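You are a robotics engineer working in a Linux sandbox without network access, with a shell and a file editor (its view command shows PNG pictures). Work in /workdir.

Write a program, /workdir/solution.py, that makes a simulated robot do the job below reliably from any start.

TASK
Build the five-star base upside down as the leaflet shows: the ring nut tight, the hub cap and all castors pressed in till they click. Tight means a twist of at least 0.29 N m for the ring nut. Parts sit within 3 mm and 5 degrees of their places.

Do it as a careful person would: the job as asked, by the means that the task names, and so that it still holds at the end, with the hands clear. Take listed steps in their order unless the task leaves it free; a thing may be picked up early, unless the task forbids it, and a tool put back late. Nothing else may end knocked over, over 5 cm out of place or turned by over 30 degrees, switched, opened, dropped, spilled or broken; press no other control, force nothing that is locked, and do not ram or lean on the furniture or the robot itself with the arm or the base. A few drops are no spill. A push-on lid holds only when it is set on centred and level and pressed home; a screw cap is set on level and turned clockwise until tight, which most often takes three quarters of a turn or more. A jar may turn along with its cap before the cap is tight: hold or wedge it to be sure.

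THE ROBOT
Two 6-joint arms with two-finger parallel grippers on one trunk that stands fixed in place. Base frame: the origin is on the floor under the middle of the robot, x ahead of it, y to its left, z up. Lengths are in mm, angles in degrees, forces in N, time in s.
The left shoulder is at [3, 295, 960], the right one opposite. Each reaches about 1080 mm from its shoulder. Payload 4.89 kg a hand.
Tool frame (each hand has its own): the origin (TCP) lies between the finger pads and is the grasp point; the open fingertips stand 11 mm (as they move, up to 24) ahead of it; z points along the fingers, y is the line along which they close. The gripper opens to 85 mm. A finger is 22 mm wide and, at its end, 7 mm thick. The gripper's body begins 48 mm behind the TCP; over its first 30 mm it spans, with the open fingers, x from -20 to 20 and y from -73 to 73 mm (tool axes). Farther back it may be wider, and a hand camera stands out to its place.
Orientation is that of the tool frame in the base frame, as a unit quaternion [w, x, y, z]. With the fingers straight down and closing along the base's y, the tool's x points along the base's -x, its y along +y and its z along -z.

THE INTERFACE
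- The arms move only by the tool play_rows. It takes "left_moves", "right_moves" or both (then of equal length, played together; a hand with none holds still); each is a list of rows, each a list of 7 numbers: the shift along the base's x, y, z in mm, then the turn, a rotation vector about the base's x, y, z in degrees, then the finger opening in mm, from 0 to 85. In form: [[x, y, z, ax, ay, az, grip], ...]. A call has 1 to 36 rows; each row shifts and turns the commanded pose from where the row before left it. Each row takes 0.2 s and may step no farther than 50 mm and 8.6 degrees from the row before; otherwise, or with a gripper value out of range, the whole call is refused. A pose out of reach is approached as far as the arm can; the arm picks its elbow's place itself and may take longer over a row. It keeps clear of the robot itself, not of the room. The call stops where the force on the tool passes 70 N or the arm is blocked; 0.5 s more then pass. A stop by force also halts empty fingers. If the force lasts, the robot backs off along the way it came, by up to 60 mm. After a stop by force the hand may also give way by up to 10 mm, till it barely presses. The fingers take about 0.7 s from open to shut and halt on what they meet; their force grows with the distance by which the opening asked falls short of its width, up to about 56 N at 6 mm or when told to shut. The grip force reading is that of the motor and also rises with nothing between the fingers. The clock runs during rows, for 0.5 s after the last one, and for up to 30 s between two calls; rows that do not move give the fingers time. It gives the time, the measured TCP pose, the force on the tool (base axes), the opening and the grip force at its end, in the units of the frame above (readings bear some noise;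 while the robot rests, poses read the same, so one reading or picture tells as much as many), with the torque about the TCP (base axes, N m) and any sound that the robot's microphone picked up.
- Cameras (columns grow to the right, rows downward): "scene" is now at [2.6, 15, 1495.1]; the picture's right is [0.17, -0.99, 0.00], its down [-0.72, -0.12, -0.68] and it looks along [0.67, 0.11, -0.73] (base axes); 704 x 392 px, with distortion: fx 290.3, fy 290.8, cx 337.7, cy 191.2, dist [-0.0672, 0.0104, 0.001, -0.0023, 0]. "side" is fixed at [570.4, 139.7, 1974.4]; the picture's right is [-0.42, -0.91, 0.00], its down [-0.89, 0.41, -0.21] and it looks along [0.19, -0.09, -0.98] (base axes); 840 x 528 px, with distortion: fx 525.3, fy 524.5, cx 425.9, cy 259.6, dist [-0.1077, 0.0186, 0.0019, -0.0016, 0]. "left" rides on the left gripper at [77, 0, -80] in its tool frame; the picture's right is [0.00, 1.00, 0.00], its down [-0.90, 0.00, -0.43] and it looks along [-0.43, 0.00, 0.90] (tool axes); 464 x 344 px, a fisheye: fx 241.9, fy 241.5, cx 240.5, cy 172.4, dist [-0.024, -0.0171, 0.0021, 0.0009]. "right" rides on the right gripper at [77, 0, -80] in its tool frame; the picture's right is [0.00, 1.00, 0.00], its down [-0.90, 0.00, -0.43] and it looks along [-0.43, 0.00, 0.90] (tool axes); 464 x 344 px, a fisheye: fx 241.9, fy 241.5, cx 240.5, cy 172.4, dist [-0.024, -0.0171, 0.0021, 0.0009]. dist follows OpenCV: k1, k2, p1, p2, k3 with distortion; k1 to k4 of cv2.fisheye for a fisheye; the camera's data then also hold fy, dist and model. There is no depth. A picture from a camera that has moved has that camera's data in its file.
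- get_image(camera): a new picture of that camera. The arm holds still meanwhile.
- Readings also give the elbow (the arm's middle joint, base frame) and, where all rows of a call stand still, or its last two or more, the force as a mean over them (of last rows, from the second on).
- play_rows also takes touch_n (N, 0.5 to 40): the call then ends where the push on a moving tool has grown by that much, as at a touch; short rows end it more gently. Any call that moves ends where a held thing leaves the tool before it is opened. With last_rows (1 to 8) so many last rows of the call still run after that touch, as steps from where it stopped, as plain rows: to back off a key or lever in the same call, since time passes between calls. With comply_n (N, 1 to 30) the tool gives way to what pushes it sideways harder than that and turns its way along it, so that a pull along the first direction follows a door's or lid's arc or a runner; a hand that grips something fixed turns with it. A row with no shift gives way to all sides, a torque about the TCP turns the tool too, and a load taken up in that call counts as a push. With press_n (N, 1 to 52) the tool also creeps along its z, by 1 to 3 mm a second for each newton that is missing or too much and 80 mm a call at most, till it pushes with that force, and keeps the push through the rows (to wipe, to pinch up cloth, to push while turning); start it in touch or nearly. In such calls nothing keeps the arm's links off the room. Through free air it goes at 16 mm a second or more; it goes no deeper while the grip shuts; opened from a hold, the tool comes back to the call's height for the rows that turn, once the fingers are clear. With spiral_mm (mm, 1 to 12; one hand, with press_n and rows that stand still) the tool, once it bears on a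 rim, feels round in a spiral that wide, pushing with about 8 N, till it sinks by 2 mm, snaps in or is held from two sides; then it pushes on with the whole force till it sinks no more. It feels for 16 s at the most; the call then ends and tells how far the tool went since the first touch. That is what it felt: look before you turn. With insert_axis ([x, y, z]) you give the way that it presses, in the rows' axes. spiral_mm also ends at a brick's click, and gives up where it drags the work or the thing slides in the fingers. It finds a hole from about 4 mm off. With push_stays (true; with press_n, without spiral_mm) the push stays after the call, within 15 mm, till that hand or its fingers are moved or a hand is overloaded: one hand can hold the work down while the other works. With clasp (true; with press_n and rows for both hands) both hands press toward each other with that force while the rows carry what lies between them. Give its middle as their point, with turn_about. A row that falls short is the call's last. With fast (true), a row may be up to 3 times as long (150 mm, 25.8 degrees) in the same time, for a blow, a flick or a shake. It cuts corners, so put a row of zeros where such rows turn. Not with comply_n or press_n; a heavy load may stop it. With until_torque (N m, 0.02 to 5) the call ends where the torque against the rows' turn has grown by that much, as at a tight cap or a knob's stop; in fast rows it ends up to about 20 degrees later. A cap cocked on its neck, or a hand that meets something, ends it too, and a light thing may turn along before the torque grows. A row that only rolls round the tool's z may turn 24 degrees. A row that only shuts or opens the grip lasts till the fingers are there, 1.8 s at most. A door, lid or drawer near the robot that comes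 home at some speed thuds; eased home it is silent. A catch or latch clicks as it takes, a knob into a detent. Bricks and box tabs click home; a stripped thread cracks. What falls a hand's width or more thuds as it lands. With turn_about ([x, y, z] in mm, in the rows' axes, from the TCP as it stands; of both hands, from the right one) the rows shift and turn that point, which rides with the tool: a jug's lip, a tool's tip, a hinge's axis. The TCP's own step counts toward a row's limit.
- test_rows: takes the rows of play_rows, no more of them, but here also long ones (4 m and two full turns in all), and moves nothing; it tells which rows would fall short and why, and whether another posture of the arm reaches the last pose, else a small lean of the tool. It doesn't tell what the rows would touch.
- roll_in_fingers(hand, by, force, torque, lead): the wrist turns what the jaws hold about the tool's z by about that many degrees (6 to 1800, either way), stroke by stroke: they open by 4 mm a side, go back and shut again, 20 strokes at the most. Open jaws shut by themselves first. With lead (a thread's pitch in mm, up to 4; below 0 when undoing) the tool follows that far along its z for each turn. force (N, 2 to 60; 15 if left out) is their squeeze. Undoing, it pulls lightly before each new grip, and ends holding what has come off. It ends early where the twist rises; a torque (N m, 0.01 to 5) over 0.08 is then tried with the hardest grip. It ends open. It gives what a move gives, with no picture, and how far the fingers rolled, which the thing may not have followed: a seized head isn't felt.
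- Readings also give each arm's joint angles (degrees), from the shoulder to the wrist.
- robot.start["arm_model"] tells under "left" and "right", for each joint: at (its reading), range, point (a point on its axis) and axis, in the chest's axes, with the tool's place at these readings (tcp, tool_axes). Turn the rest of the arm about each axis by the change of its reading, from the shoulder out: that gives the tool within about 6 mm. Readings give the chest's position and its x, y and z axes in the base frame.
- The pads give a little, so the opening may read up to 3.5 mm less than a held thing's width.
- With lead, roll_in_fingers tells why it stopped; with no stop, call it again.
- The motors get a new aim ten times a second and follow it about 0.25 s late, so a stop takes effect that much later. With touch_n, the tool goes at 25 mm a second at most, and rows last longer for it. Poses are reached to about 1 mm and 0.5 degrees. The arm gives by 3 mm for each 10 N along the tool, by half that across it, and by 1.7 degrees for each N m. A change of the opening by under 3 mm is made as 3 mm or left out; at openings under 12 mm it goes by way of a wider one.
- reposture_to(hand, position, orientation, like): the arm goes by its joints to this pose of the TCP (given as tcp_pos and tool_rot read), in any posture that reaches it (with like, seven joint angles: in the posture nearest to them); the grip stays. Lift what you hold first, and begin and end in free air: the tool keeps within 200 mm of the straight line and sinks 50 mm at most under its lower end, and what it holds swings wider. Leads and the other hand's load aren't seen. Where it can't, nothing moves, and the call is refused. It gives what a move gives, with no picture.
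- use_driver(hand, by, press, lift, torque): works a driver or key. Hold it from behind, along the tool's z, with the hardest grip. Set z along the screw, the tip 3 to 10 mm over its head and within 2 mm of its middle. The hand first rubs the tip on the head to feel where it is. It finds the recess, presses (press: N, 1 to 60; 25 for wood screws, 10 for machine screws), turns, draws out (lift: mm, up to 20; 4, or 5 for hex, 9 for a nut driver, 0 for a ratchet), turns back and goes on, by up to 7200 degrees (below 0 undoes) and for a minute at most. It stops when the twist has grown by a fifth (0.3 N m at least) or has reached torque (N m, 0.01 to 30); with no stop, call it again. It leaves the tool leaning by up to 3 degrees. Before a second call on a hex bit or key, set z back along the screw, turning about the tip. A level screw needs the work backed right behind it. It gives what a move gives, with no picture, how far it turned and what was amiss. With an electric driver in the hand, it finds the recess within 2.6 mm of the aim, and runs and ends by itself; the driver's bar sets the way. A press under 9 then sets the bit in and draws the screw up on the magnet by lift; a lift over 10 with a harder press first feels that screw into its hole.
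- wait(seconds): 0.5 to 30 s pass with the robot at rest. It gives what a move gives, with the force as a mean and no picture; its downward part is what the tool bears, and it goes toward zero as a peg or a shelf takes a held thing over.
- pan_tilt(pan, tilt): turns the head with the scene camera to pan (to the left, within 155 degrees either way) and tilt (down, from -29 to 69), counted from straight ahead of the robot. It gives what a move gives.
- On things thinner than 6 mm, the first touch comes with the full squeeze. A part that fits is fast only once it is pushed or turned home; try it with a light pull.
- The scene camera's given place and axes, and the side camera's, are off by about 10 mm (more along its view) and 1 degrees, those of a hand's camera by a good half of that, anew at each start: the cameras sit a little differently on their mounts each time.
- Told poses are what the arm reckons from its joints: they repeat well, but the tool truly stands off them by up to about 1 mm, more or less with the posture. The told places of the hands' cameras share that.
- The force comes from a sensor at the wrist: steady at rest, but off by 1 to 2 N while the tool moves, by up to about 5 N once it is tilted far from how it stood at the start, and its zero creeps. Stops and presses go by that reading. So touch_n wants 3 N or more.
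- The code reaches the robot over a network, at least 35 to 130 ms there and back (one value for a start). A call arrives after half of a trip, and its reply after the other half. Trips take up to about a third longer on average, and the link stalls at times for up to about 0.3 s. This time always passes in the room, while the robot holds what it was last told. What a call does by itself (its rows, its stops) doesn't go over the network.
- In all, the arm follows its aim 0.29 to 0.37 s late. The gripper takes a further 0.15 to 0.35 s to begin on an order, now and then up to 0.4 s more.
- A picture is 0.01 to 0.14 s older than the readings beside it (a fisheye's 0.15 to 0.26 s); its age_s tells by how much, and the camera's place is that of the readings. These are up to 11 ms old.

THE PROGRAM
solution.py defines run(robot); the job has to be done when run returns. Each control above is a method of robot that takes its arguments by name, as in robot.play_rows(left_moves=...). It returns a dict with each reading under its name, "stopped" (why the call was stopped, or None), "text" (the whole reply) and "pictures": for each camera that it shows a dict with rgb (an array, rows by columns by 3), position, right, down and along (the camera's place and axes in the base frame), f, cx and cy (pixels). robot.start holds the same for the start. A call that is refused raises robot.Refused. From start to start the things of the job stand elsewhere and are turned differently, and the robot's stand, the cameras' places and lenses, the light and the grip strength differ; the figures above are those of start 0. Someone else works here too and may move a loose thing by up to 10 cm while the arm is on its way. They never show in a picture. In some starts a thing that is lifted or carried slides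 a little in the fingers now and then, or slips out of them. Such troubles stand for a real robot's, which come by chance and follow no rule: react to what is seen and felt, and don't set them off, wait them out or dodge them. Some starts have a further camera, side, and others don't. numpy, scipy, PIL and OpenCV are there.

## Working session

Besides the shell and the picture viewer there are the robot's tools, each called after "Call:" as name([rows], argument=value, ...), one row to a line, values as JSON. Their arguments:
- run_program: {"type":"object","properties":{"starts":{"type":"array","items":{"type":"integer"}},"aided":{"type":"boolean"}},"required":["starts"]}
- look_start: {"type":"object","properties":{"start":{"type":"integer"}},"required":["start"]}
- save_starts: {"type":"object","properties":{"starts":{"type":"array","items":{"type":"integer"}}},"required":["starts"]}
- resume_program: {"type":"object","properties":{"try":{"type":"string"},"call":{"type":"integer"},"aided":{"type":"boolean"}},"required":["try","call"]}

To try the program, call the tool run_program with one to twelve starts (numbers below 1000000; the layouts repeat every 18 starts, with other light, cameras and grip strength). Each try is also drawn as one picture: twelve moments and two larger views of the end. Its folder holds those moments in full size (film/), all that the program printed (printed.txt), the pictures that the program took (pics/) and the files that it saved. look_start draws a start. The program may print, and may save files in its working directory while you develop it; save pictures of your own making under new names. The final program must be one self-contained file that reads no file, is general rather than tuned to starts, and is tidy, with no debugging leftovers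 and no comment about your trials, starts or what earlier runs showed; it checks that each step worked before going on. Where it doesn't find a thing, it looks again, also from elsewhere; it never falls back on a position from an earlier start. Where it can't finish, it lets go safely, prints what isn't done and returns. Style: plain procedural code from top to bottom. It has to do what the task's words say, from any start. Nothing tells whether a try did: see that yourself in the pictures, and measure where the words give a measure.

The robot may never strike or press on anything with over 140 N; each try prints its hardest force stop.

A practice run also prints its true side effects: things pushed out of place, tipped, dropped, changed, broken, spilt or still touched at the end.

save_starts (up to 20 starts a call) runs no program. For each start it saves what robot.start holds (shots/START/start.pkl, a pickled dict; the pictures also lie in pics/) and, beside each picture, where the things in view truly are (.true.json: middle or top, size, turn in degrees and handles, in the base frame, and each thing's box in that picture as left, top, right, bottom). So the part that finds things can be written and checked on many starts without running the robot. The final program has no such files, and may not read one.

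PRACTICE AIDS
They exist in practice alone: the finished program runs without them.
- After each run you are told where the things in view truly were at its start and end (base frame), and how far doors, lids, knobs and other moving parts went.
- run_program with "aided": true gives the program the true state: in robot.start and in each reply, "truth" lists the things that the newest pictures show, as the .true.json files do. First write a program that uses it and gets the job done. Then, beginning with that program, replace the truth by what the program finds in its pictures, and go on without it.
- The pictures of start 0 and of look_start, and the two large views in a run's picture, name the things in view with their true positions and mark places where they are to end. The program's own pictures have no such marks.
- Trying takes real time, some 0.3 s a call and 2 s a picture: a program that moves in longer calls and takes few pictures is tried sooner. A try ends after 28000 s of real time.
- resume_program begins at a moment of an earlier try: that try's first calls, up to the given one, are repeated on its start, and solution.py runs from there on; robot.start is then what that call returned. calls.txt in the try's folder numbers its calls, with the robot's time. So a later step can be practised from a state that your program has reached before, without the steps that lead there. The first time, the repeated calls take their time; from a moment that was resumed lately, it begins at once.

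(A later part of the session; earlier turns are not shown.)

View /workdir/runs/012_start20/film.png

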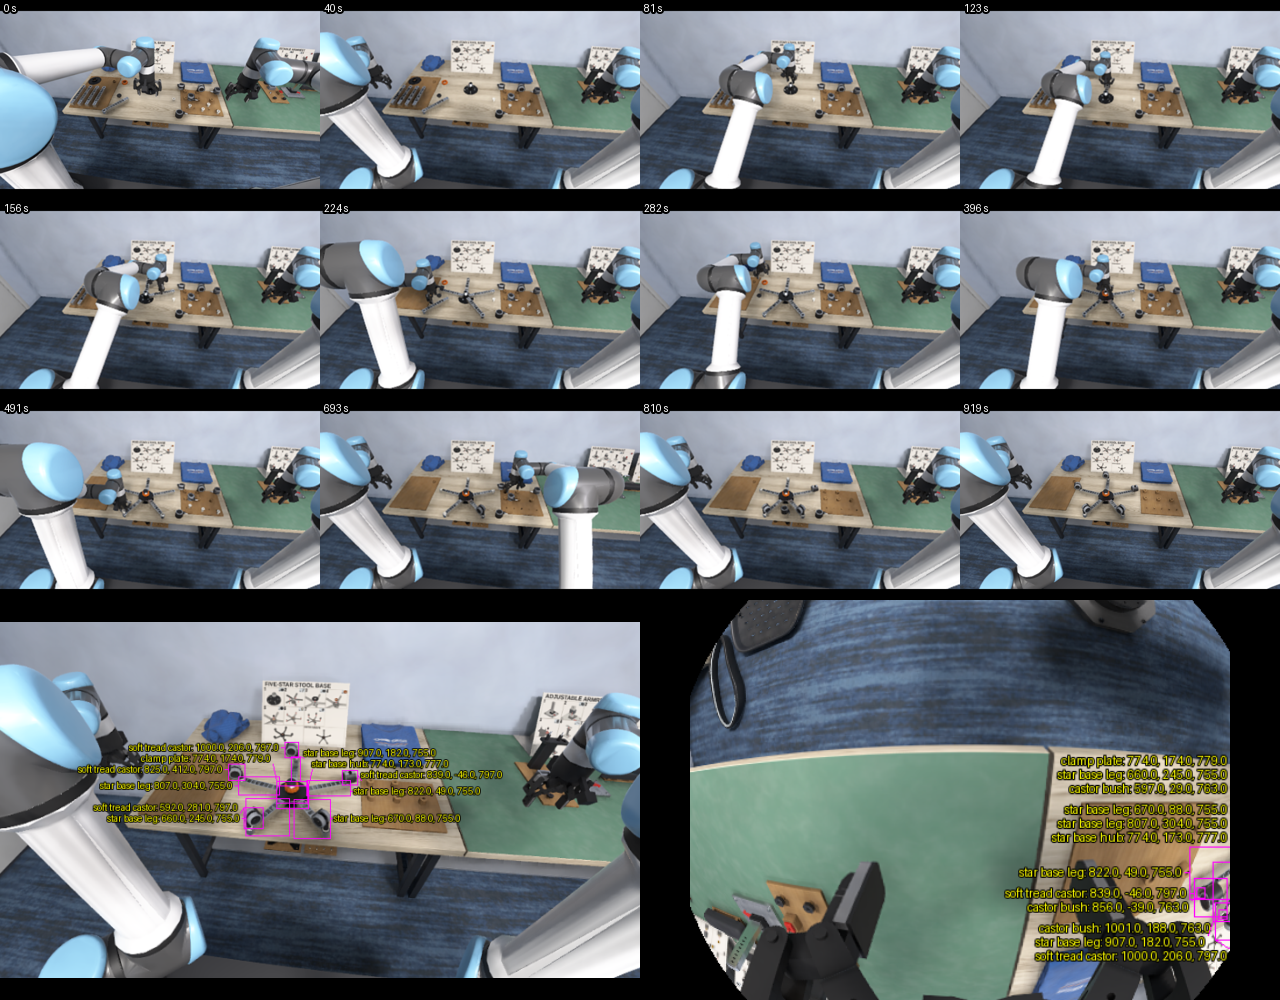

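```bash
cd /workdir; ls runs/012_start20 runs/012_start20/film; grep -v -E '^\s*[0-9.]+ +(\.|view)' runs/012_start20/log.txt | grep -v "   search" | cut -c1-150 | head -190
```

```text
runs/012_start20:
calls.txt
film
film.png
log.txt
pics
printed.txt
solution.py
views.pkl

runs/012_start20/film:
00_0s.png
01_40s.png
02_81s.png
03_123s.png
04_156s.png
05_224s.png
06_282s.png
07_396s.png
08_491s.png
09_693s.png
10_810s.png
11_919s.png
  35.3 calibrated right 4 0.84 hub [880.9 150.3 776.7] z[-0. -0.  1.] yaw 42.8 [-2.6 -3.8 -0.5] [-0.  -0.1  0.3]
  51.3 calibrated left 4 0.86 hub [880.8 151.5 776.7] z[ 0. -0.  1.] yaw 43.2 [ 1.  -2.9  9.3] [ 0.1 -0.1  0. ]
  51.3 stock {'hub': 1, 'plate': 1, 'leg': 5, 'castor': 5, 'nut': 1, 'bush': 5, 'cap': 1}
  51.3 choice left 0.0 True 95 hub [880.8 151.5 776.7] z[ 0. -0.  1.] yaw 43.2
  78.6 inspect 0.83 hub [881.  151.4 776.7] z[-0. -0.  1.] yaw 43.2 moved [ 0.3 -0.1 -0. ] [-0.  -0.   0.1]
  78.6 choice left 0.0 True 95 hub [881.  151.4 776.7] z[-0. -0.  1.] yaw 43.2
  98.4 inspect 0.83 hub [774.3 175.6 776.7] z[-0. -0.  1.] yaw 75.3 moved [-0.1 -0.  -0. ] [ 0.  -0.   0.2]
  98.4 choice left 0.0 True 0 leg [737.2 544.3 764. ] z[0. 0. 1.] yaw 0.1
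 105.9 inspect 0.87 leg [737.7 544.2 763.9] z[ 0. -0.  1.] yaw 0.1 moved [ 0.5 -0.1 -0. ] [ 0.  0. -0.]
 105.9 choice left 0.0 True 0 leg [737.7 544.2 763.9] z[ 0. -0.  1.] yaw 0.1
 117.0 hold 0.88 moved [-0.5  0.2  0.4] [0.  0.2 0. ]
 117.0 base 0.82 11 moved [-0.3  0.3  0. ] [ 0.  -0.   0.2]
 117.0 carrier 0.82 moved [-0.  0.  0.] [ 0. -0.  0.]
 123.3 left -0.5 [-0.  -0.2]
 128.0 base 0.9 11 moved [ 0.4 -0.4  0. ] [-0.  -0.  -0.3]
 128.0 confirm 0.91 moved [-0.5  0.2 -0.6] [-0.1  0.2  0.2]
 128.0 choice left 0.1 True 0 leg [737.1 606.2 764. ] z[0. 0. 1.] yaw 0.0
 135.1 inspect 0.87 leg [737.7 606.1 763.9] z[ 0. -0.  1.] yaw 0.1 moved [ 0.5 -0.2  0. ] [0.  0.  0.1]
 135.1 choice left 0.1 True 0 leg [737.7 606.1 763.9] z[ 0. -0.  1.] yaw 0.1
 147.7 hold 0.94 moved [-0.4 -1.1  0. ] [-0.1  0.1 -0.3]
 147.7 base 0.83 11 moved [-0.5  0.5  0. ] [-0.   0.   0.1]
 147.7 carrier 0.74 moved [-0.3 -0.   0. ] [-0.   0.   0.1]
 153.9 left -0.1 [0.4 0.1]
 158.8 base 0.88 11 moved [ 0.2 -0.1  0. ] [-0.  -0.  -0.1]
 158.8 confirm 0.96 moved [ 0.3  0.3 -0.5] [ 0.  -0.   0.1]
 158.8 choice left 0.2 True 0 leg [737.1 668.1 763.9] z[ 0. -0.  1.] yaw 0.1
 166.4 inspect 0.88 leg [737.7 668.1 763.9] z[ 0. -0.  1.] yaw 0.1 moved [ 0.6 -0.1  0. ] [-0.   0.   0.1]
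 166.4 choice left 0.2 True 0 leg [737.7 668.1 763.9] z[ 0. -0.  1.] yaw 0.1
 178.5 hold 0.84 moved [-0.7  0.2  0.7] [ 0.  -0.   0.2]
 178.5 base 0.81 11 moved [ 0.4  0.2 -0. ] [-0.   0.   0.2]
 178.5 carrier 0.69 moved [ 0.2 -0.   0. ] [-0.   0.  -0.1]
 184.6 left -1.0 [0.5 0.1]
 189.3 base 0.87 11 moved [-0.3 -0.8 -0. ] [-0.   0.   0.1]
 189.3 confirm 0.86 moved [ 1.  -0.4 -0.5] [-0.   0.1  0.2]
 189.3 choice left 0.6 True 0 leg [736.9 730.1 763.9] z[ 0. -0.  1.] yaw 0.0
 195.9 inspect 0.87 leg [737.8 730.  763.9] z[0. 0. 1.] yaw 0.1 moved [ 0.9 -0.2 -0. ] [-0.   0.   0.1]
 195.9 choice left 0.6 True 0 leg [737.8 730.  763.9] z[0. 0. 1.] yaw 0.1
 208.9 hold 0.96 moved [-0.2 -0.7  0.6] [ 0.  -0.  -0.3]
 208.9 base 0.85 11 moved [-0.2  0.9 -0. ] [ 0.   0.  -0.3]
 208.9 carrier 0.88 moved [ 0.2 -0.2 -0. ] [ 0.  -0.   0.3]
 215.1 left -0.2 [ 0.2 -0.1]
 219.1 base 0.88 11 moved [ 0.3  0.2 -0. ] [ 0.   0.  -0.1]
 219.1 confirm 0.98 moved [ 0.5 -0.5 -0.7] [-0.2  0.1 -0.1]
 219.1 choice left 1.4 True 0 leg [661.5 387.1 754.9] z[ 0. -0.  1.] yaw 135.9
 227.0 inspect 0.8 leg [662.2 387.1 754.9] z[0. 0. 1.] yaw 135.9 moved [ 0.7 -0.   0. ] [-0. -0.  0.]
 227.0 choice left 1.4 True 0 leg [662.2 387.1 754.9] z[0. 0. 1.] yaw 135.9
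 236.9 hold 0.86 moved [-0.4 -0.2  0.5] [-0.  -0.1  0. ]
 236.9 base 0.78 11 moved [-0.7 -0.  -0. ] [-0.  -0.   0.4]
 236.9 carrier 0.83 moved [ 0.4 -0.3 -0. ] [-0. -0. -0.]
 243.1 left -0.4 [ 0.4 -0.2]
 247.8 base 0.78 11 moved [ 0.5 -0.1 -0. ] [-0. -0. -0.]
 247.8 confirm 0.95 moved [ 0.  -0.3 -0.5] [0.1 0.2 0.1]
 247.8 choice left 1.4 True 1 plate [947.5 688.4 757.9] z[ 0. -0.  1.] yaw 0.3
 255.4 inspect 0.9 plate [948.8 688.3 757.9] z[0. 0. 1.] yaw -0.1 moved [ 1.3 -0.1 -0. ] [-0.   0.  -0.4]
 255.4 choice left 1.4 True 1 plate [948.8 688.3 757.9] z[0. 0. 1.] yaw -0.1
 266.9 hold 0.77 moved [-0.3  0.3  0. ] [-0.2 -0.1  0. ]
 266.9 base 0.91 11 moved [-0.3 -0.3 -0. ] [ 0.   0.  -0.1]
 266.9 carrier 0.86 moved [-0.   0.1  0. ] [ 0. -0.  0.]
 274.6 left 0.4 [0.7 0.3]
 279.3 base 0.8 11 moved [-0.1 -0.1 -0. ] [-0.   0.  -0.1]
 279.3 confirm 0.9 moved [ 0.6  0.4 -0.1] [ 0.1 -0.1  0. ]
 279.3 choice left 0.3 True 0 nut [950.4 399.8 748.9] z[ 0. -0.  1.] yaw -3.7
 285.4 inspect 0.74 nut [951.1 399.6 748.9] z[ 0. -0.  1.] yaw -3.2 moved [ 0.7 -0.2  0. ] [-0.  -0.   0.6]
 285.4 choice left 0.3 True 0 nut [951.1 399.6 748.9] z[ 0. -0.  1.] yaw -3.2
 295.3 hold 0.69 moved [-0.1  0.2  0.1] [-0.   0.3  0. ]
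 295.3 base 0.9 11 moved [ 0.2  0.1 -0. ] [0. 0. 0.]
 295.3 carrier 0.88 moved [ 0.1 -0.1  0. ] [-0.  0.  0.]
 300.9 left -0.2 [ 0.1 -0.2]
 305.0 base 0.89 11 moved [-0.1 -0.  -0. ] [-0.  -0.  -0.1]
 305.0 confirm 0.74 moved [-0.4 -0.1 -0. ] [-0.  -0.  -0.1]
 309.7 base 0.87 11 moved [-0.4  0.1 -0. ] [0. 0. 0.]
 309.7 leg 0.86 moved [-2.   0.3  0. ] [ 0.   0.  -0.2]
 309.7 leg 0.87 moved [ 0.6 -0.4 -0. ] [0.  0.  0.1]
 309.7 leg 0.92 moved [ 0.9  0.3 -0. ] [-0.  -0.  -0.3]
 309.7 leg 0.88 moved [-0.4  1.4  0. ] [ 0.   0.  -0.3]
 309.7 leg 0.8 moved [ 0.3 -0.2 -0. ] [0.  0.  0.2]
 328.5 stroke None 0
 349.2 stroke None 0
 369.9 stroke None 0
 400.4 stroke stopped in row 20 (left hand): the torque grew by the amount asked; the commanded pose is now the measured one 0.82
 402.6 base 0.88 11 moved [ 0.7 -0.1 -0. ] [ 0.  -0.  -0.1]
 402.6 choice left 0.0 True 0 cap [769.  395.4 750.5] z[ 0. -0.  1.] yaw 0.1
 408.3 inspect 0.86 cap [769.  395.5 750.5] z[ 0. -0.  1.] yaw 1.8 moved [-0.   0.2  0. ] [-0.   0.   1.7]
 408.3 choice left 0.0 True 0 cap [769.  395.5 750.5] z[ 0. -0.  1.] yaw 1.8
 418.1 hold 0.8 moved [-0.1 -0.2  0.1] [ 0.   0.4 -0. ]
 418.1 base 0.89 11 moved [ 0.1 -0.1 -0. ] [ 0.  -0.   0.1]
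 418.1 carrier 0.82 moved [ 0.  -0.1  0. ] [-0.  0. -0.]
 429.6 left 1.6 [-0.7 -0.6]
 436.2 base 0.91 11 moved [-1.1 -0.8 -0. ] [-0.  -0.  -0.2]
 436.2 confirm 0.87 moved [-0.3  0.2 -0.1] [-0. -0.  0.]
 436.2 choice right 0.0 True 0 bush [ 727.8 -305.4  762.6] z[ 0. -0.  1.] yaw -0.1
 446.2 inspect 0.87 bush [ 727.7 -305.1  762.6] z[-0.  0.  1.] yaw 0.1 moved [-0.1  0.3  0. ] [-0.  -0.   0.2]
 446.2 choice right 0.0 True 0 bush [ 727.7 -305.1  762.6] z[-0.  0.  1.] yaw 0.1
 456.9 hold 0.88 moved [ 0.5 -0.1  0.1] [-0.  -0.3 -0. ]
 456.9 base 0.87 11 moved [-0.2 -2.3  0. ] [ 0.  -0.  -0.5]
 456.9 carrier 0.87 moved [-0.1 -0.1  0. ] [-0. -0. -0.]
 462.1 left 4.7 [ 0.1 -0. ]
 466.9 base 0.88 11 moved [0.2 0.1 0. ] [ 0. -0. -0.]
 466.9 confirm 0.94 moved [0.3 0.2 0.1] [ 0. -0. -0.]
 466.9 choice left 0.0 True 0 bush [766.8 -47.  753.6] z[-0. -0.  1.] yaw 4.1
 477.9 inspect 0.86 bush [767.2 -45.4 753.6] z[-0. -0.  1.] yaw 3.5 moved [0.4 1.6 0. ] [ 0.  -0.  -0.6]
 477.9 choice left 0.0 True 0 bush [767.2 -45.4 753.6] z[-0. -0.  1.] yaw 3.5
 488.7 hold 0.86 moved [-2.4 -0.1  2.5] [0. 0. 0.]
 488.7 base 0.79 11 moved [ 0.5  2.3 -0. ] [ 0.  -0.   0.5]
 488.7 carrier 0.72 moved [0.4 0.5 0. ] [-0.  -0.   0.3]
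 498.1 left 2.3 [ 1.4 -0.2]
 502.8 base 0.87 11 moved [ 0.  -0.1 -0. ] [ 0. -0. -0.]
 502.8 confirm 0.92 moved [-0.3 -0.4  0. ] [ 0.  -0.1  0. ]
 502.8 choice left 0.1 True 0 bush [ 700.7 -165.3  762.6] z[0. 0. 1.] yaw -0.2
 509.5 inspect 0.86 bush [ 701.6 -163.7  762.6] z[-0.  0.  1.] yaw -0.0 moved [0.9 1.6 0. ] [-0.  -0.   0.2]
 509.5 choice left 0.1 True 0 bush [ 701.6 -163.7  762.6] z[-0.  0.  1.] yaw -0.0
 521.9 hold 0.81 moved [-1.7 -0.2  2.6] [-0.  -0.1  0. ]
 521.9 base 0.8 11 moved [ 0.3 -0.3 -0. ] [-0.   0.   0.2]
 521.9 carrier 0.83 moved [-0. -0. -0.] [-0.  0. -0.]
 560.3 left 16.6 [-0.3 -0.8]
 563.4 hold 0.67 moved [ 2.9  0.1 -0.5] [-0.   7.2  0. ]
 563.4 base 0.79 11 moved [-0.1  0.3 -0. ] [-0.   0.  -0.2]
 563.4 carrier 0.83 moved [-0.3  0.  -0. ] [-0.   0.  -0.1]
 574.8 left 2.5 [-0.1  0.6]
 579.7 base 0.86 11 moved [ 0.  -0.6 -0. ] [-0.   0.   0.7]
 579.7 confirm 0.96 moved [ 0.1 -0.3  0. ] [ 0. -0. -0.]
 579.7 choice right 0.3 True 0 bush [ 663.1 -364.1  762.6] z[-0.  0.  1.] yaw -0.2
 588.4 inspect 0.89 bush [ 663.6 -363.6  762.6] z[-0.  0.  1.] yaw 0.1 moved [ 0.5  0.5 -0. ] [-0.  -0.   0.2]
 588.4 choice right 0.3 True 0 bush [ 663.6 -363.6  762.6] z[-0.  0.  1.] yaw 0.1
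 599.0 hold 0.92 moved [ 0.7 -0.2  0.2] [-0.  -0.3  0. ]
 599.0 base 0.78 11 moved [ 0.  -1.5  0. ] [ 0.  -0.  -0.8]
 599.0 carrier 0.85 moved [-0.  -0.1  0. ] [0. 0. 0.]
 604.2 left 4.3 [-0.4  0.1]
 609.0 base 0.81 11 moved [-0.4 -0.1  0. ] [ 0.  -0.   0.1]
 609.0 confirm 0.95 moved [-0.1  0.1 -0. ] [-0. -0. -0.]
 609.0 choice left 1.7 True 1 bush [ 676.  -256.8  762.6] z[-0. -0.  1.] yaw -0.1
 619.8 inspect 0.85 bush [ 677.  -255.   762.6] z[-0.  0.  1.] yaw -0.4 moved [ 0.9  1.8 -0. ] [-0.  -0.  -0.3]
 619.8 choice left 1.7 True 1 bush [ 677.  -255.   762.6] z[-0.  0.  1.] yaw -0.4
 632.1 hold 0.7 moved [ 0.2 -0.7  0.1] [-0.1  0.1  0. ]
 632.1 base 0.81 11 moved [ 1.3  0.5 -0. ] [-0.   0.   0.6]
 632.1 carrier 0.81 moved [0. 0. 0.] [-0.  0. -0.]
 642.8 left 3.7 [-2.1  2. ]
 647.0 base 0.85 11 moved [-0.3 -0.1 -0. ] [-0.   0.   0.4]
 647.0 confirm 0.94 moved [-0.8 -0.3 -0.2] [ 0. -0. -0.]
 647.0 choice right 0.3 True 0 castor [ 868.5 -261.7  807.8] z[-0.01 -0.01  1.  ] yaw 90.6
 658.5 inspect 0.67 castor [ 868.4 -260.9  808.4] z[-0.01 -0.02  1.  ] yaw 90.3 moved [-0.1  0.8  0.5] [ 0.6  0.1 -0.2]
 658.5 choice right 0.3 True 0 castor [ 868.4 -260.9  808.4] z[-0.01 -0.02  1.  ] yaw 90.3
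 673.3 hold 0.64 moved [ 1.   0.6 -0.5] [-0.5  1.1  0.5]
 673.3 base 0.78 11 moved [-2.1 -1.  -0. ] [-0. -0. -1.]
 673.3 carrier 0.91 moved [-0. -0. -0.] [0. 0. 0.]
 679.6 left 3.8 [0.1 0.2]
 688.4 base 0.81 11 moved [0.5 0.5 0. ] [-0.   0.  -0.1]
 688.4 confirm 0.53 moved [ 0.1 -0.1  0.6] [-0.1  0.2  0. ]
 688.4 choice right 4.1 True 15 castor [ 791.9 -177.7  769.6] z[0.14 0.99 0.01] yaw 171.9
 695.5 inspect 0.69 castor [ 792.1 -177.4  769.4] z[ 0.16  0.99 -0.01] yaw 170.8 moved [ 0.2  0.3 -0.1] [-0.8  0.5 -1. ]
 695.5 choice right 4.1 True 15 castor [ 792.1 -177.4  769.4] z[ 0.16  0.99 -0.01] yaw 170.8
 711.2 hold 0.68 moved [ 0.6 -0.1 -0.6] [ 0.5 -0.3 -0.3]
 711.2 base 0.79 11 moved [-0.   0.9 -0. ] [-0.   0.   0.3]
 711.2 carrier 0.92 moved [-0.2 -0.2 -0. ] [ 0. -0. -0.]
 717.5 left 3.3 [0.8 0.5]
 724.9 base 0.76 11 moved [-1.1 -0.6 -0. ] [-0.   0.  -0.1]
 724.9 confirm 0.79 moved [1.2 0.5 0.3] [ 0.1  0.1 -0.3]
 724.9 choice right 6.8 True 17 castor [ 917.9 -110.3  766.1] z[-0.95 -0.11  0.28] yaw 96.2
 732.5 inspect 0.7 castor [ 918.7 -109.3  766.6] z[-0.95 -0.15  0.27] yaw 98.4 moved [0.7 1.  0.6] [ 0.9 -0.6  2.2]
 732.5 choice right 6.8 True 17 castor [ 918.7 -109.3  766.6] z[-0.95 -0.15  0.27] yaw 98.4
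 746.5 hold 0.6 moved [ 0.4 -1.  -2.5] [-0.3 -3.9 -0.2]
 746.5 base 0.78 11 moved [1.2 1.6 0. ] [-0.  -0.   0.1]
 746.5 carrier 0 moved [0. 0. 0.] [0. 0. 0.]
 767.2 left 5.4 [ 0.1 -3.9]
 776.5 base 0.64 11 moved [ 0. -2.  0.] [-0. -0. -0.]
 776.5 confirm 0.8 moved [ 0.  -0.8  0.6] [ 0.1 -0.1  1.1]
 776.5 choice right 10.3 False 106 castor [ 889.1 -404.3  769.5] z[-0.08 -1.   -0.03] yaw 175.7
 785.2 inspect 0.63 castor [ 889.6 -403.8  770. ] z[-0.09 -1.   -0.  ] yaw 174.6 moved [0.5 0.5 0.5] [-1.9  0.2 -1.1]
 785.2 choice right 10.3 False 106 castor [ 889.6 -403.8  770. ] z[-0.09 -1.   -0.  ] yaw 174.6
 804.9 choice left 4.0 True 14 castor [637.3 162.7 761.5] z[0.87 0.5  0.  ] yaw -60.1
 815.5 inspect 0.69 castor [636.  163.1 760.6] z[ 0.89  0.45 -0.  ] yaw -63.0 moved [-1.3  0.4 -0.9] [-0.3  0.  -2.9]
 815.5 choice left 4.8 True 14 castor [636.  163.1 760.6] z[ 0.89  0.45 -0.  ] yaw -63.0
 830.0 hold 0.75 moved [-0.   0.7 -0.4] [-0.6  0.3  0.2]
 830.0 base 0.87 11 moved [ 1.3  1.2 -0. ] [-0.   0.   0.8]
 830.0 carrier 0.91 moved [-0.2  0.1 -0. ] [-0. -0.  0.]
 835.7 left 3.3 [0.1 0.1]
 844.7 base 0.81 11 moved [-1.2  0.8 -0. ] [ 0.   0.  -0.3]
 844.7 confirm 0.79 moved [ 0.1 -0.3  0.5] [-0.2  0.3 -0. ]
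 844.7 choice right 10.5 False 108 castor [624.5 -84.4 760.8] z[0.31 0.95 0.  ] yaw -18.2
 854.7 inspect 0.7 castor [624.5 -84.8 760.1] z[ 0.3   0.95 -0.01] yaw -17.3 moved [ 0.  -0.4 -0.6] [-0.4 -0.   0.8]
 854.7 choice right 10.5 False 108 castor [624.5 -84.8 760.1] z[ 0.3   0.95 -0.01] yaw -17.3
 874.1 choice left 4.0 True 14 castor [637.1 163.4 761.5] z[ 0.86 -0.5  -0.  ] yaw -120.2
 884.5 inspect 0.67 castor [637.1 163.9 761.2] z[ 0.86 -0.51 -0.01] yaw -120.3 moved [ 0.1  0.5 -0.3] [-0.2  0.6 -0.2]
 884.5 choice left 4.1 True 14 castor [637.1 163.9 761.2] z[ 0.86 -0.51 -0.01] yaw -120.3
 899.0 hold 0.69 moved [ 0.1 -0.4  0.5] [-2.4 -0.6  1.7]
 899.0 base 0.82 11 moved [ 1.5 -1.   0. ] [-0.  -0.   0.1]
 899.0 carrier 0.9 moved [ 0. -0.  0.] [-0. -0.  0.]
 905.5 left 3.6 [ 0.5 -0.3]
 913.4 base 0.65 11 moved [ 2.  -0.2  0. ] [-0. -0. -0.]
 913.4 confirm 0.84 moved [-0.5  0.2  0.9] [-0.3  0.3 -0.5]
```

```bash
cd /workdir; grep -v -E '^\s*[0-9.]+ +(\.)' runs/012_start23/log.txt | cut -c1-150 | awk '$1>50' | head -110
```

```text
  51.9    view 15 left
  51.9 calibrated left 4 0.86 hub [791.2 230.6 776.7] z[-0.  0.  1.] yaw 9.7 [ 4.6 -3.1 -3.3] [-0.2  0.2 -0.2]
  51.9    search 0 0.87 plate [878.1 758.7 757.9] z[ 0. -0.  1.] yaw 0.6
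  51.9    search 0 0.84 leg [667.  738.7 763.9] z[ 0. -0.  1.] yaw -0.0
  51.9    search 0 0.87 leg [667.4 552.9 763.9] z[0. 0. 1.] yaw 0.0
  51.9    search 0 0.8 leg [667.1 676.7 763.9] z[ 0. -0.  1.] yaw -0.0
  51.9    search 0 0.79 leg [667.  800.6 763.9] z[0. 0. 1.] yaw -0.0
  51.9    search 0 0.86 leg [667.3 614.7 763.9] z[0. 0. 1.] yaw 0.0
  51.9    search 0 0.69 castor [ 799.1 -189.2  808. ] z[-0.01 -0.01  1.  ] yaw 90.8
  51.9    search 0 0.68 castor [681.3 -32.1 770.4] z[0.74 0.68 0.  ] yaw -47.4
  51.9    search 0 0.66 castor [860.7   5.6 760.8] z[0.11 0.99 0.  ] yaw -6.5
  51.9    search 0 0.6 castor [ 691.8 -119.4  770.2] z[-0.55  0.83 -0.01] yaw 33.4
  51.9    search 0 0.68 castor [ 760.1 -347.8  766.5] z[-0.65 -0.73 -0.22] yaw 141.1
  51.9    search 0 0.88 nut [877.9 641.7 757.9] z[ 0. -0.  1.] yaw 2.1
  51.9    search 0 0.83 bush [ 550.9 -153.5  753.6] z[-0.  0.  1.] yaw -0.6
  51.9    search 0 0.78 bush [ 642.2 -251.7  762.6] z[-0. -0.  1.] yaw 0.1
  51.9    search 0 0.75 bush [551.   25.1 753.6] z[ 0. -0.  1.] yaw 0.1
  51.9    search 0 0.8 bush [622.6  25.7 753.6] z[ 0. -0.  1.] yaw -0.2
  51.9    search 0 0.78 bush [ 620.9 -195.2  762.6] z[-0. -0.  1.] yaw 0.2
  51.9    search 0 0.85 cap [791.5 462.5 750.5] z[ 0. -0.  1.] yaw -0.4
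  51.9 stock {'hub': 1, 'plate': 1, 'leg': 5, 'castor': 5, 'nut': 1, 'bush': 5, 'cap': 1}
  51.9 choice left 0.0 True 115 hub [791.2 230.6 776.7] z[-0.  0.  1.] yaw 9.7
  73.5    view 16 left
  76.1    view 17 left
  76.1 inspect 0.84 hub [791.2 230.8 776.7] z[-0. -0.  1.] yaw 9.8 moved [-0.1  0.2  0. ] [0.  0.  0.1]
  76.1 choice left 0.0 True 115 hub [791.2 230.8 776.7] z[-0. -0.  1.] yaw 9.8
  92.5    view 18 left
  95.0    view 19 left
  95.0 inspect 0.85 hub [686.9 256.1 776.7] z[-0. -0.  1.] yaw 8.6 moved [ 0.  -0.1  0. ] [ 0.  -0.   2.7]
  95.0 choice left 0.0 True 0 leg [667.4 552.9 763.9] z[0. 0. 1.] yaw 0.0
  99.6    view 20 left
 102.2    view 21 left
 102.2 inspect 0.86 leg [667.3 553.1 763.9] z[ 0. -0.  1.] yaw 0.0 moved [-0.1  0.1  0. ] [0. 0. 0.]
 102.2 choice left 0.0 True 0 leg [667.3 553.1 763.9] z[ 0. -0.  1.] yaw 0.0
 113.0    view 22 left
 113.0 hold 0.79 moved [-0.1  0.1 -0.1] [0.  0.1 0. ]
 113.0 base 0.45 11 moved [0. 0. 0.] [0. 0. 0.]
 113.0 MISHAP the base isn't where it was
 115.3    view 23 left
 115.3 base 0.45 11 moved [0. 0. 0.] [0. 0. 0.]
 115.3    search 0 0.79 hub [735.5 191.1 776.7] z[0. 0. 1.] yaw 8.4
 115.3 base 0.85 1 moved [ 48.6 -64.9   0. ] [-0.   0.  -0.2]
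 126.6    view 24 left
 128.4    view 25 left
 130.5    view 26 left
 132.9    view 27 left
 135.0    view 28 left
 141.4    view 29 right
 144.2    view 30 right
 146.3    view 31 right
 148.9    view 32 right
 151.2    view 33 right
 151.2 base 0.86 11 moved [0.5 0.5 0. ] [ 0.  -0.  -0.3]
 151.2    check 0.78 leg [611.9 308.5 754.9] z[0. 0. 1.] yaw -0.5
 151.2    check 0.86 leg [667.1 614.3 763.9] z[0. 0. 1.] yaw -0.1
 151.2    check 0.78 leg [667.  676.3 763.9] z[ 0. -0.  1.] yaw -0.2
 151.2    check 0.74 castor [ 798.6 -189.8  807.5] z[-0.   -0.01  1.  ] yaw 90.8
 151.2    check 0.66 castor [681.7 -31.8 768.9] z[0.73 0.69 0.01] yaw -46.6
 151.2    check 0.62 castor [ 760.2 -348.   764.9] z[-0.69  0.68  0.26] yaw -138.7
 151.2    check 0.66 castor [860.6   5.9 761. ] z[0.12 0.99 0.01] yaw -6.7
 151.2    check 0.69 castor [ 691.8 -119.2  769.3] z[-0.53  0.85  0.01] yaw 31.8
 151.2    check 0.85 nut [878.5 641.4 757.9] z[0. 0. 1.] yaw 6.5
 151.2    check 0.82 bush [ 550.7 -153.4  753.6] z[ 0. -0.  1.] yaw 1.9
 151.2    check 0.84 bush [622.5  25.2 750.6] z[-0. -0.  1.] yaw -1.8
 151.2    check 0.7 bush [ 620.3 -194.5  762.6] z[-0. -0.  1.] yaw 0.4
 151.2    check 0.76 bush [ 641.8 -251.4  760.5] z[-0. -0.  1.] yaw 0.1
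 151.2    check 0.83 bush [550.6  26.3 753.6] z[-0. -0.  1.] yaw 1.9
 151.2    check 0.9 cap [791.5 462.2 750.5] z[-0. -0.  1.] yaw -0.3
 151.2 stock {'hub': 1, 'plate': 1, 'leg': 5, 'castor': 5, 'nut': 1, 'bush': 5, 'cap': 1}
 151.2 MISHAP the hub is out of reach
 166.3    view 34 left
 168.7    view 35 left
 170.8    view 36 left
 173.2    view 37 left
 175.5    view 38 left
 181.7    view 39 right
 185.2    view 40 right
 187.4    view 41 right
 189.9    view 42 right
 191.9    view 43 right
 191.9 base 0.83 11 moved [-0.  -0.3 -0. ] [ 0.  -0.   0.4]
 191.9    check 0.87 plate [878.1 759.2 758. ] z[0. 0. 1.] yaw 1.8
 191.9    check 0.87 leg [611.9 308.6 754.9] z[ 0. -0.  1.] yaw -0.4
 191.9    check 0.89 leg [667.6 615.2 763.9] z[ 0. -0.  1.] yaw 0.1
 191.9    check 0.89 leg [667.6 738.7 763.9] z[-0.  0.  1.] yaw 0.1
 191.9    check 0.88 leg [667.5 676.9 763.9] z[0. 0. 1.] yaw 0.1
 191.9    check 0.95 leg [667.6 800.7 763.9] z[0. 0. 1.] yaw -0.0
 191.9    check 0.67 castor [ 799.  -190.1  808.1] z[-0.01 -0.    1.  ] yaw 90.3
 191.9    check 0.65 castor [681.6 -31.6 769.1] z[ 0.73  0.69 -0.01] yaw -46.7
 191.9    check 0.72 castor [ 760.3 -347.7  766.3] z[-0.64 -0.74 -0.23] yaw 141.7
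 191.9    check 0.66 castor [861.2   5.2 760.4] z[0.13 0.99 0.  ] yaw -7.7
 191.9    check 0.62 castor [ 692.2 -119.1  769.4] z[-0.54  0.84 -0.  ] yaw 32.5
 191.9    check 0.91 nut [878.4 642.4 757.9] z[ 0. -0.  1.] yaw 10.4
 191.9    check 0.84 bush [ 551.1 -154.2  753.6] z[-0. -0.  1.] yaw -2.1
 191.9    check 0.87 bush [623.1  26.1 753.6] z[-0.  0.  1.] yaw -5.7
 191.9    check 0.82 bush [ 621.4 -195.2  762.6] z[-0.  0.  1.] yaw 0.2
 191.9    check 0.74 bush [ 642.6 -252.   762.6] z[-0.  0.  1.] yaw 0.1
 191.9    check 0.69 bush [551.2  25.  753.6] z[-0.  0.  1.] yaw -0.0
 191.9    check 0.88 cap [791.5 463.2 750.5] z[0. 0. 1.] yaw 0.1
 191.9 stock {'hub': 1, 'plate': 1, 'leg': 5, 'castor': 5, 'nut': 1, 'bush': 5, 'cap': 1}
 191.9 MISHAP the hub is out of reach
 208.5    view 44 left
 210.7    view 45 left
 212.8    view 46 left
 215.2    view 47 left
 217.3    view 48 left
 223.2    view 49 right
 226.5    view 50 right
 228.6    view 51 right
 231.2    view 52 right
```

View /workdir/runs/012_start23/film.png

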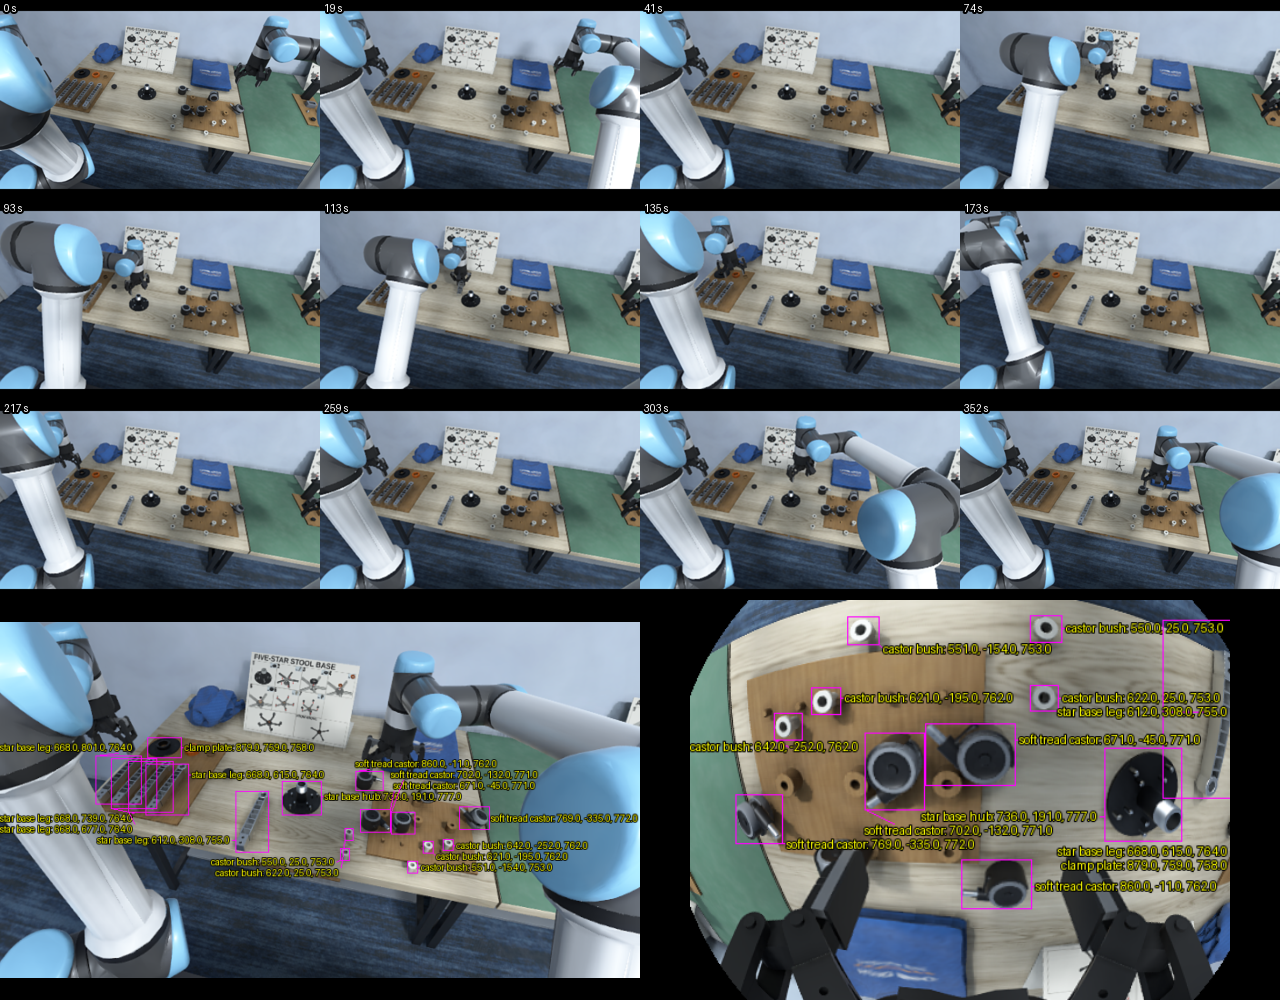

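```bash
cd /workdir; grep -v -E '^\s*[0-9.]+ +(\.)' runs/012_start18/log.txt | cut -c1-150 | awk '$1>590' | grep -v -E "check .* (leg|bush)" | head -120
```

```text
 592.3    view 76 right
 592.3 inspect 0.64 castor [ 779.1 -200.   803.9] z[ 0.04 -0.    1.  ] yaw -176.3 moved [ 0.1 -0.1  0.6] [ 0.8 -1.1  0.1]
 592.3 choice right 0.0 True 0 castor [ 779.1 -200.   803.9] z[ 0.04 -0.    1.  ] yaw -176.3
 605.6    view 77 right
 605.6 hold 0.75 moved [-1.6  1.  -0.2] [1.  7.9 0.4]
 605.6 base 0.85 11 moved [-1.5  0.4  0. ] [-0.  -0.   0.2]
 605.6 carrier 0.98 moved [0.  0.1 0. ] [ 0. -0.  0.]
 615.6 left 5.5 [-0.9  0.6]
 622.4    view 78 right
 622.4 base 0.78 11 moved [-0.2  0.  -0. ] [ 0.  -0.  -0.1]
 622.4 confirm 0.54 moved [0.5 1.1 1. ] [0.1 0.  0.6]
 622.4 choice right 0.7 True 0 castor [ 789.8 -316.1  804.7] z[ 0.01 -0.05  1.  ] yaw 34.5
 627.9    view 79 right
 630.5    view 80 right
 630.5 inspect 0.58 castor [ 790.5 -315.3  803.8] z[ 0.01 -0.05  1.  ] yaw 34.1 moved [ 0.7  0.8 -0.8] [ 0.1  0.  -0.4]
 630.5 choice right 1.4 True 0 castor [ 790.5 -315.3  803.8] z[ 0.01 -0.05  1.  ] yaw 34.1
 641.3 MISHAP the castor slipped out of the fingers
 650.1    view 81 left
 652.1    view 82 left
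 654.0    view 83 left
 656.4    view 84 left
 658.6    view 85 left
 664.6    view 86 right
 667.2    view 87 right
 669.1    view 88 right
 671.7    view 89 right
 673.9    view 90 right
 673.9 base 0.77 11 moved [ 0.3  0.1 -0. ] [ 0.  -0.  -0.3]
 673.9    check 0.69 castor [ 881.9 -161.7  769.5] z[-0.8  -0.57  0.21] yaw 128.6
 673.9    search 0 0.55 castor [ 719.5 -347.3  775.2] z[ 0.18  0.98 -0.05] yaw -93.4
 673.9 stock {'hub': 1, 'plate': 1, 'leg': 5, 'castor': 5, 'nut': 1, 'bush': 5, 'cap': 1}
 673.9 choice right 0.3 True 0 castor [ 868.3 -331.4  808.6] z[-0.01 -0.02  1.  ] yaw 90.8
 683.9    view 91 right
 686.2    view 92 right
 686.2 inspect 0.64 castor [ 869.  -330.5  808.2] z[-0.01 -0.01  1.  ] yaw 90.4 moved [ 0.7  0.9 -0.4] [-1.1 -0.  -0.5]
 686.2 choice right 0.3 True 0 castor [ 869.  -330.5  808.2] z[-0.01 -0.01  1.  ] yaw 90.4
 699.0    view 93 right
 699.0 hold 0.73 moved [-0.3  1.9 -0.8] [ 1.4  1.3 -0.1]
 699.0 base 0.72 11 moved [-1.  1. -0.] [-0.  -0.   0.4]
 699.0 carrier 0.98 moved [-0.  0. -0.] [ 0. -0.  0.]
 704.9 left 4.6 [0.2 0.3]
 711.5    view 94 right
 711.5 base 0.74 11 moved [ 1.3 -0.9  0. ] [-0.   0.  -0.4]
 711.5 confirm 0.57 moved [0.8 0.9 0.5] [0.1 0.1 1. ]
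 711.5 choice right 4.3 True 14 castor [ 881.9 -161.7  769.5] z[-0.8  -0.57  0.21] yaw 128.6
 716.2    view 95 right
 719.1    view 96 right
 719.1 inspect 0.75 castor [ 884.3 -162.1  768.1] z[-0.78 -0.59  0.21] yaw 129.8 moved [ 2.4 -0.4 -1.4] [0.5 0.2 1.2]
 719.1 choice right 4.3 True 14 castor [ 884.3 -162.1  768.1] z[-0.78 -0.59  0.21] yaw 129.8
 734.1    view 97 right
 734.1 hold 0.77 moved [-0.6  1.1  0.5] [0.3 0.5 0.5]
 734.1 base 0.85 11 moved [1.9 1.4 0. ] [ 0.  -0.  -0.4]
 734.1 carrier 0.86 moved [-0.2 -0.1 -0. ] [0. 0. 0.]
 739.9 left 3.5 [0.4 0.3]
 748.5    view 98 right
 748.5 base 0.77 11 moved [-1.8 -0.8  0. ] [-0.   0.   0.3]
 748.5 confirm 0.85 moved [0.1 0.2 0.5] [-0.4  0.1  0.4]
 748.5 choice left 9.4 True 6 castor [ 719.5 -347.3  775.2] z[ 0.18  0.98 -0.05] yaw -93.4
 759.3    view 99 left
 761.8    view 100 left
 761.8 inspect 0.53 castor [ 719.3 -347.2  775.7] z[ 0.19  0.93 -0.31] yaw -100.8 moved [-0.1  0.   0.5] [-14.9   3.1  -0.9]
 761.8 choice left inf True 0 castor [ 719.3 -347.2  775.7] z[ 0.19  0.93 -0.31] yaw -100.8
 761.8 MISHAP there is no way to take the castor to its place
 770.1    view 101 left
 772.6    view 102 left
 774.8    view 103 left
 777.1    view 104 left
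 779.3    view 105 left
 785.3    view 106 right
 788.7    view 107 right
 790.8    view 108 right
 793.2    view 109 right
 795.1    view 110 right
 795.1 base 0.7 11 moved [-0.5 -1.5  0. ] [-0.  -0.   0.1]
 795.1    check 0.55 castor [ 894.5 -428.7  769.9] z[0.59 0.81 0.01] yaw -36.4
 795.1    check 0.63 castor [ 720.4 -347.8  774.1] z[ 0.2   0.9  -0.38] yaw -101.5
 795.1 stock {'hub': 1, 'plate': 1, 'leg': 5, 'castor': 5, 'nut': 1, 'bush': 5, 'cap': 1}
 795.1 choice right 10.4 False 106 castor [ 894.5 -428.7  769.9] z[0.59 0.81 0.01] yaw -36.4
 803.6    view 111 right
 806.2    view 112 right
 806.2 inspect 0.68 castor [ 894.1 -428.2  769.4] z[ 0.6  0.8 -0. ] yaw -36.9 moved [-0.4  0.6 -0.5] [-1.2 -0.  -0.5]
 806.2 choice right 10.4 False 106 castor [ 894.1 -428.2  769.4] z[ 0.6  0.8 -0. ] yaw -36.9
 823.0 choice left 4.2 True 14 castor [726.9 -77.8 761.5] z[0.5  0.86 0.  ] yaw -30.2
 831.1    view 113 left
 833.5    view 114 left
 833.5 inspect 0.69 castor [726.6 -78.1 760.5] z[ 0.51  0.86 -0.  ] yaw -30.4 moved [-0.2 -0.3 -1. ] [-0.3 -0.1 -0.1]
 833.5 choice left 4.2 True 14 castor [726.6 -78.1 760.5] z[ 0.51  0.86 -0.  ] yaw -30.4
 848.7    view 115 left
 848.7 hold 0.72 moved [ 0.2 -0.4 -0.7] [ 0.   0.3 -0. ]
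 848.7 base 0.87 11 moved [ 1.2 -0.  -0. ] [-0.   0.   0.3]
 848.7 carrier 0.9 moved [-0.1  0.  -0. ] [-0. -0.  0.]
 854.4 left 3.6 [ 0.6 -0.5]
 863.0    view 116 left
 863.0 base 0.71 11 moved [0.4 1.  0. ] [ 0.  -0.  -0.4]
 863.0 confirm 0.86 moved [0.7 0.1 0.2] [-0.2  0.3  0.2]
 863.0 choice left inf True 0 castor [ 720.4 -347.8  774.1] z[ 0.2   0.9  -0.38] yaw -101.5
 870.3    view 117 right
 872.6    view 118 right
 872.6 inspect 0.61 castor [ 719.8 -347.1  774.5] z[ 0.2   0.92 -0.33] yaw -101.9 moved [-0.6  0.8  0.4] [ 2.9 -0.3  0.4]
 872.6 choice left inf True 0 castor [ 719.8 -347.1  774.5] z[ 0.2   0.92 -0.33] yaw -101.9
 872.6 MISHAP there is no way to take the castor to its place
 882.0    view 119 left
 884.4    view 120 left
 886.5    view 121 left
 888.9    view 122 left
 890.9    view 123 left
 896.5    view 124 right
 899.4    view 125 right
 901.4    view 126 right
 904.0    view 127 right
 906.1    view 128 right
 906.1 base 0.71 11 moved [-2.  -0.5  0. ] [ 0.  -0.   0.1]
 906.1    check 0.58 castor [ 719.6 -347.4  774.3] z[ 0.18  0.93 -0.33] yaw -102.0
 906.1 stock {'hub': 1, 'plate': 1, 'leg': 5, 'castor': 5, 'nut': 1, 'bush': 5, 'cap': 1}
 906.1 choice left inf True 0 castor [ 719.6 -347.4  774.3] z[ 0.18  0.93 -0.33] yaw -102.0
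 911.9    view 129 right
 914.0    view 130 right
 914.0 inspect 0.62 castor [ 719.9 -347.   774.5] z[ 0.2   0.93 -0.32] yaw -102.0 moved [0.3 0.4 0.2] [ 0.4 -0.4 -0.8]
 914.0 choice left inf True 0 castor [ 719.9 -347.   774.5] z[ 0.2   0.93 -0.32] yaw -102.0
 914.0 MISHAP there is no way to take the castor to its place
```

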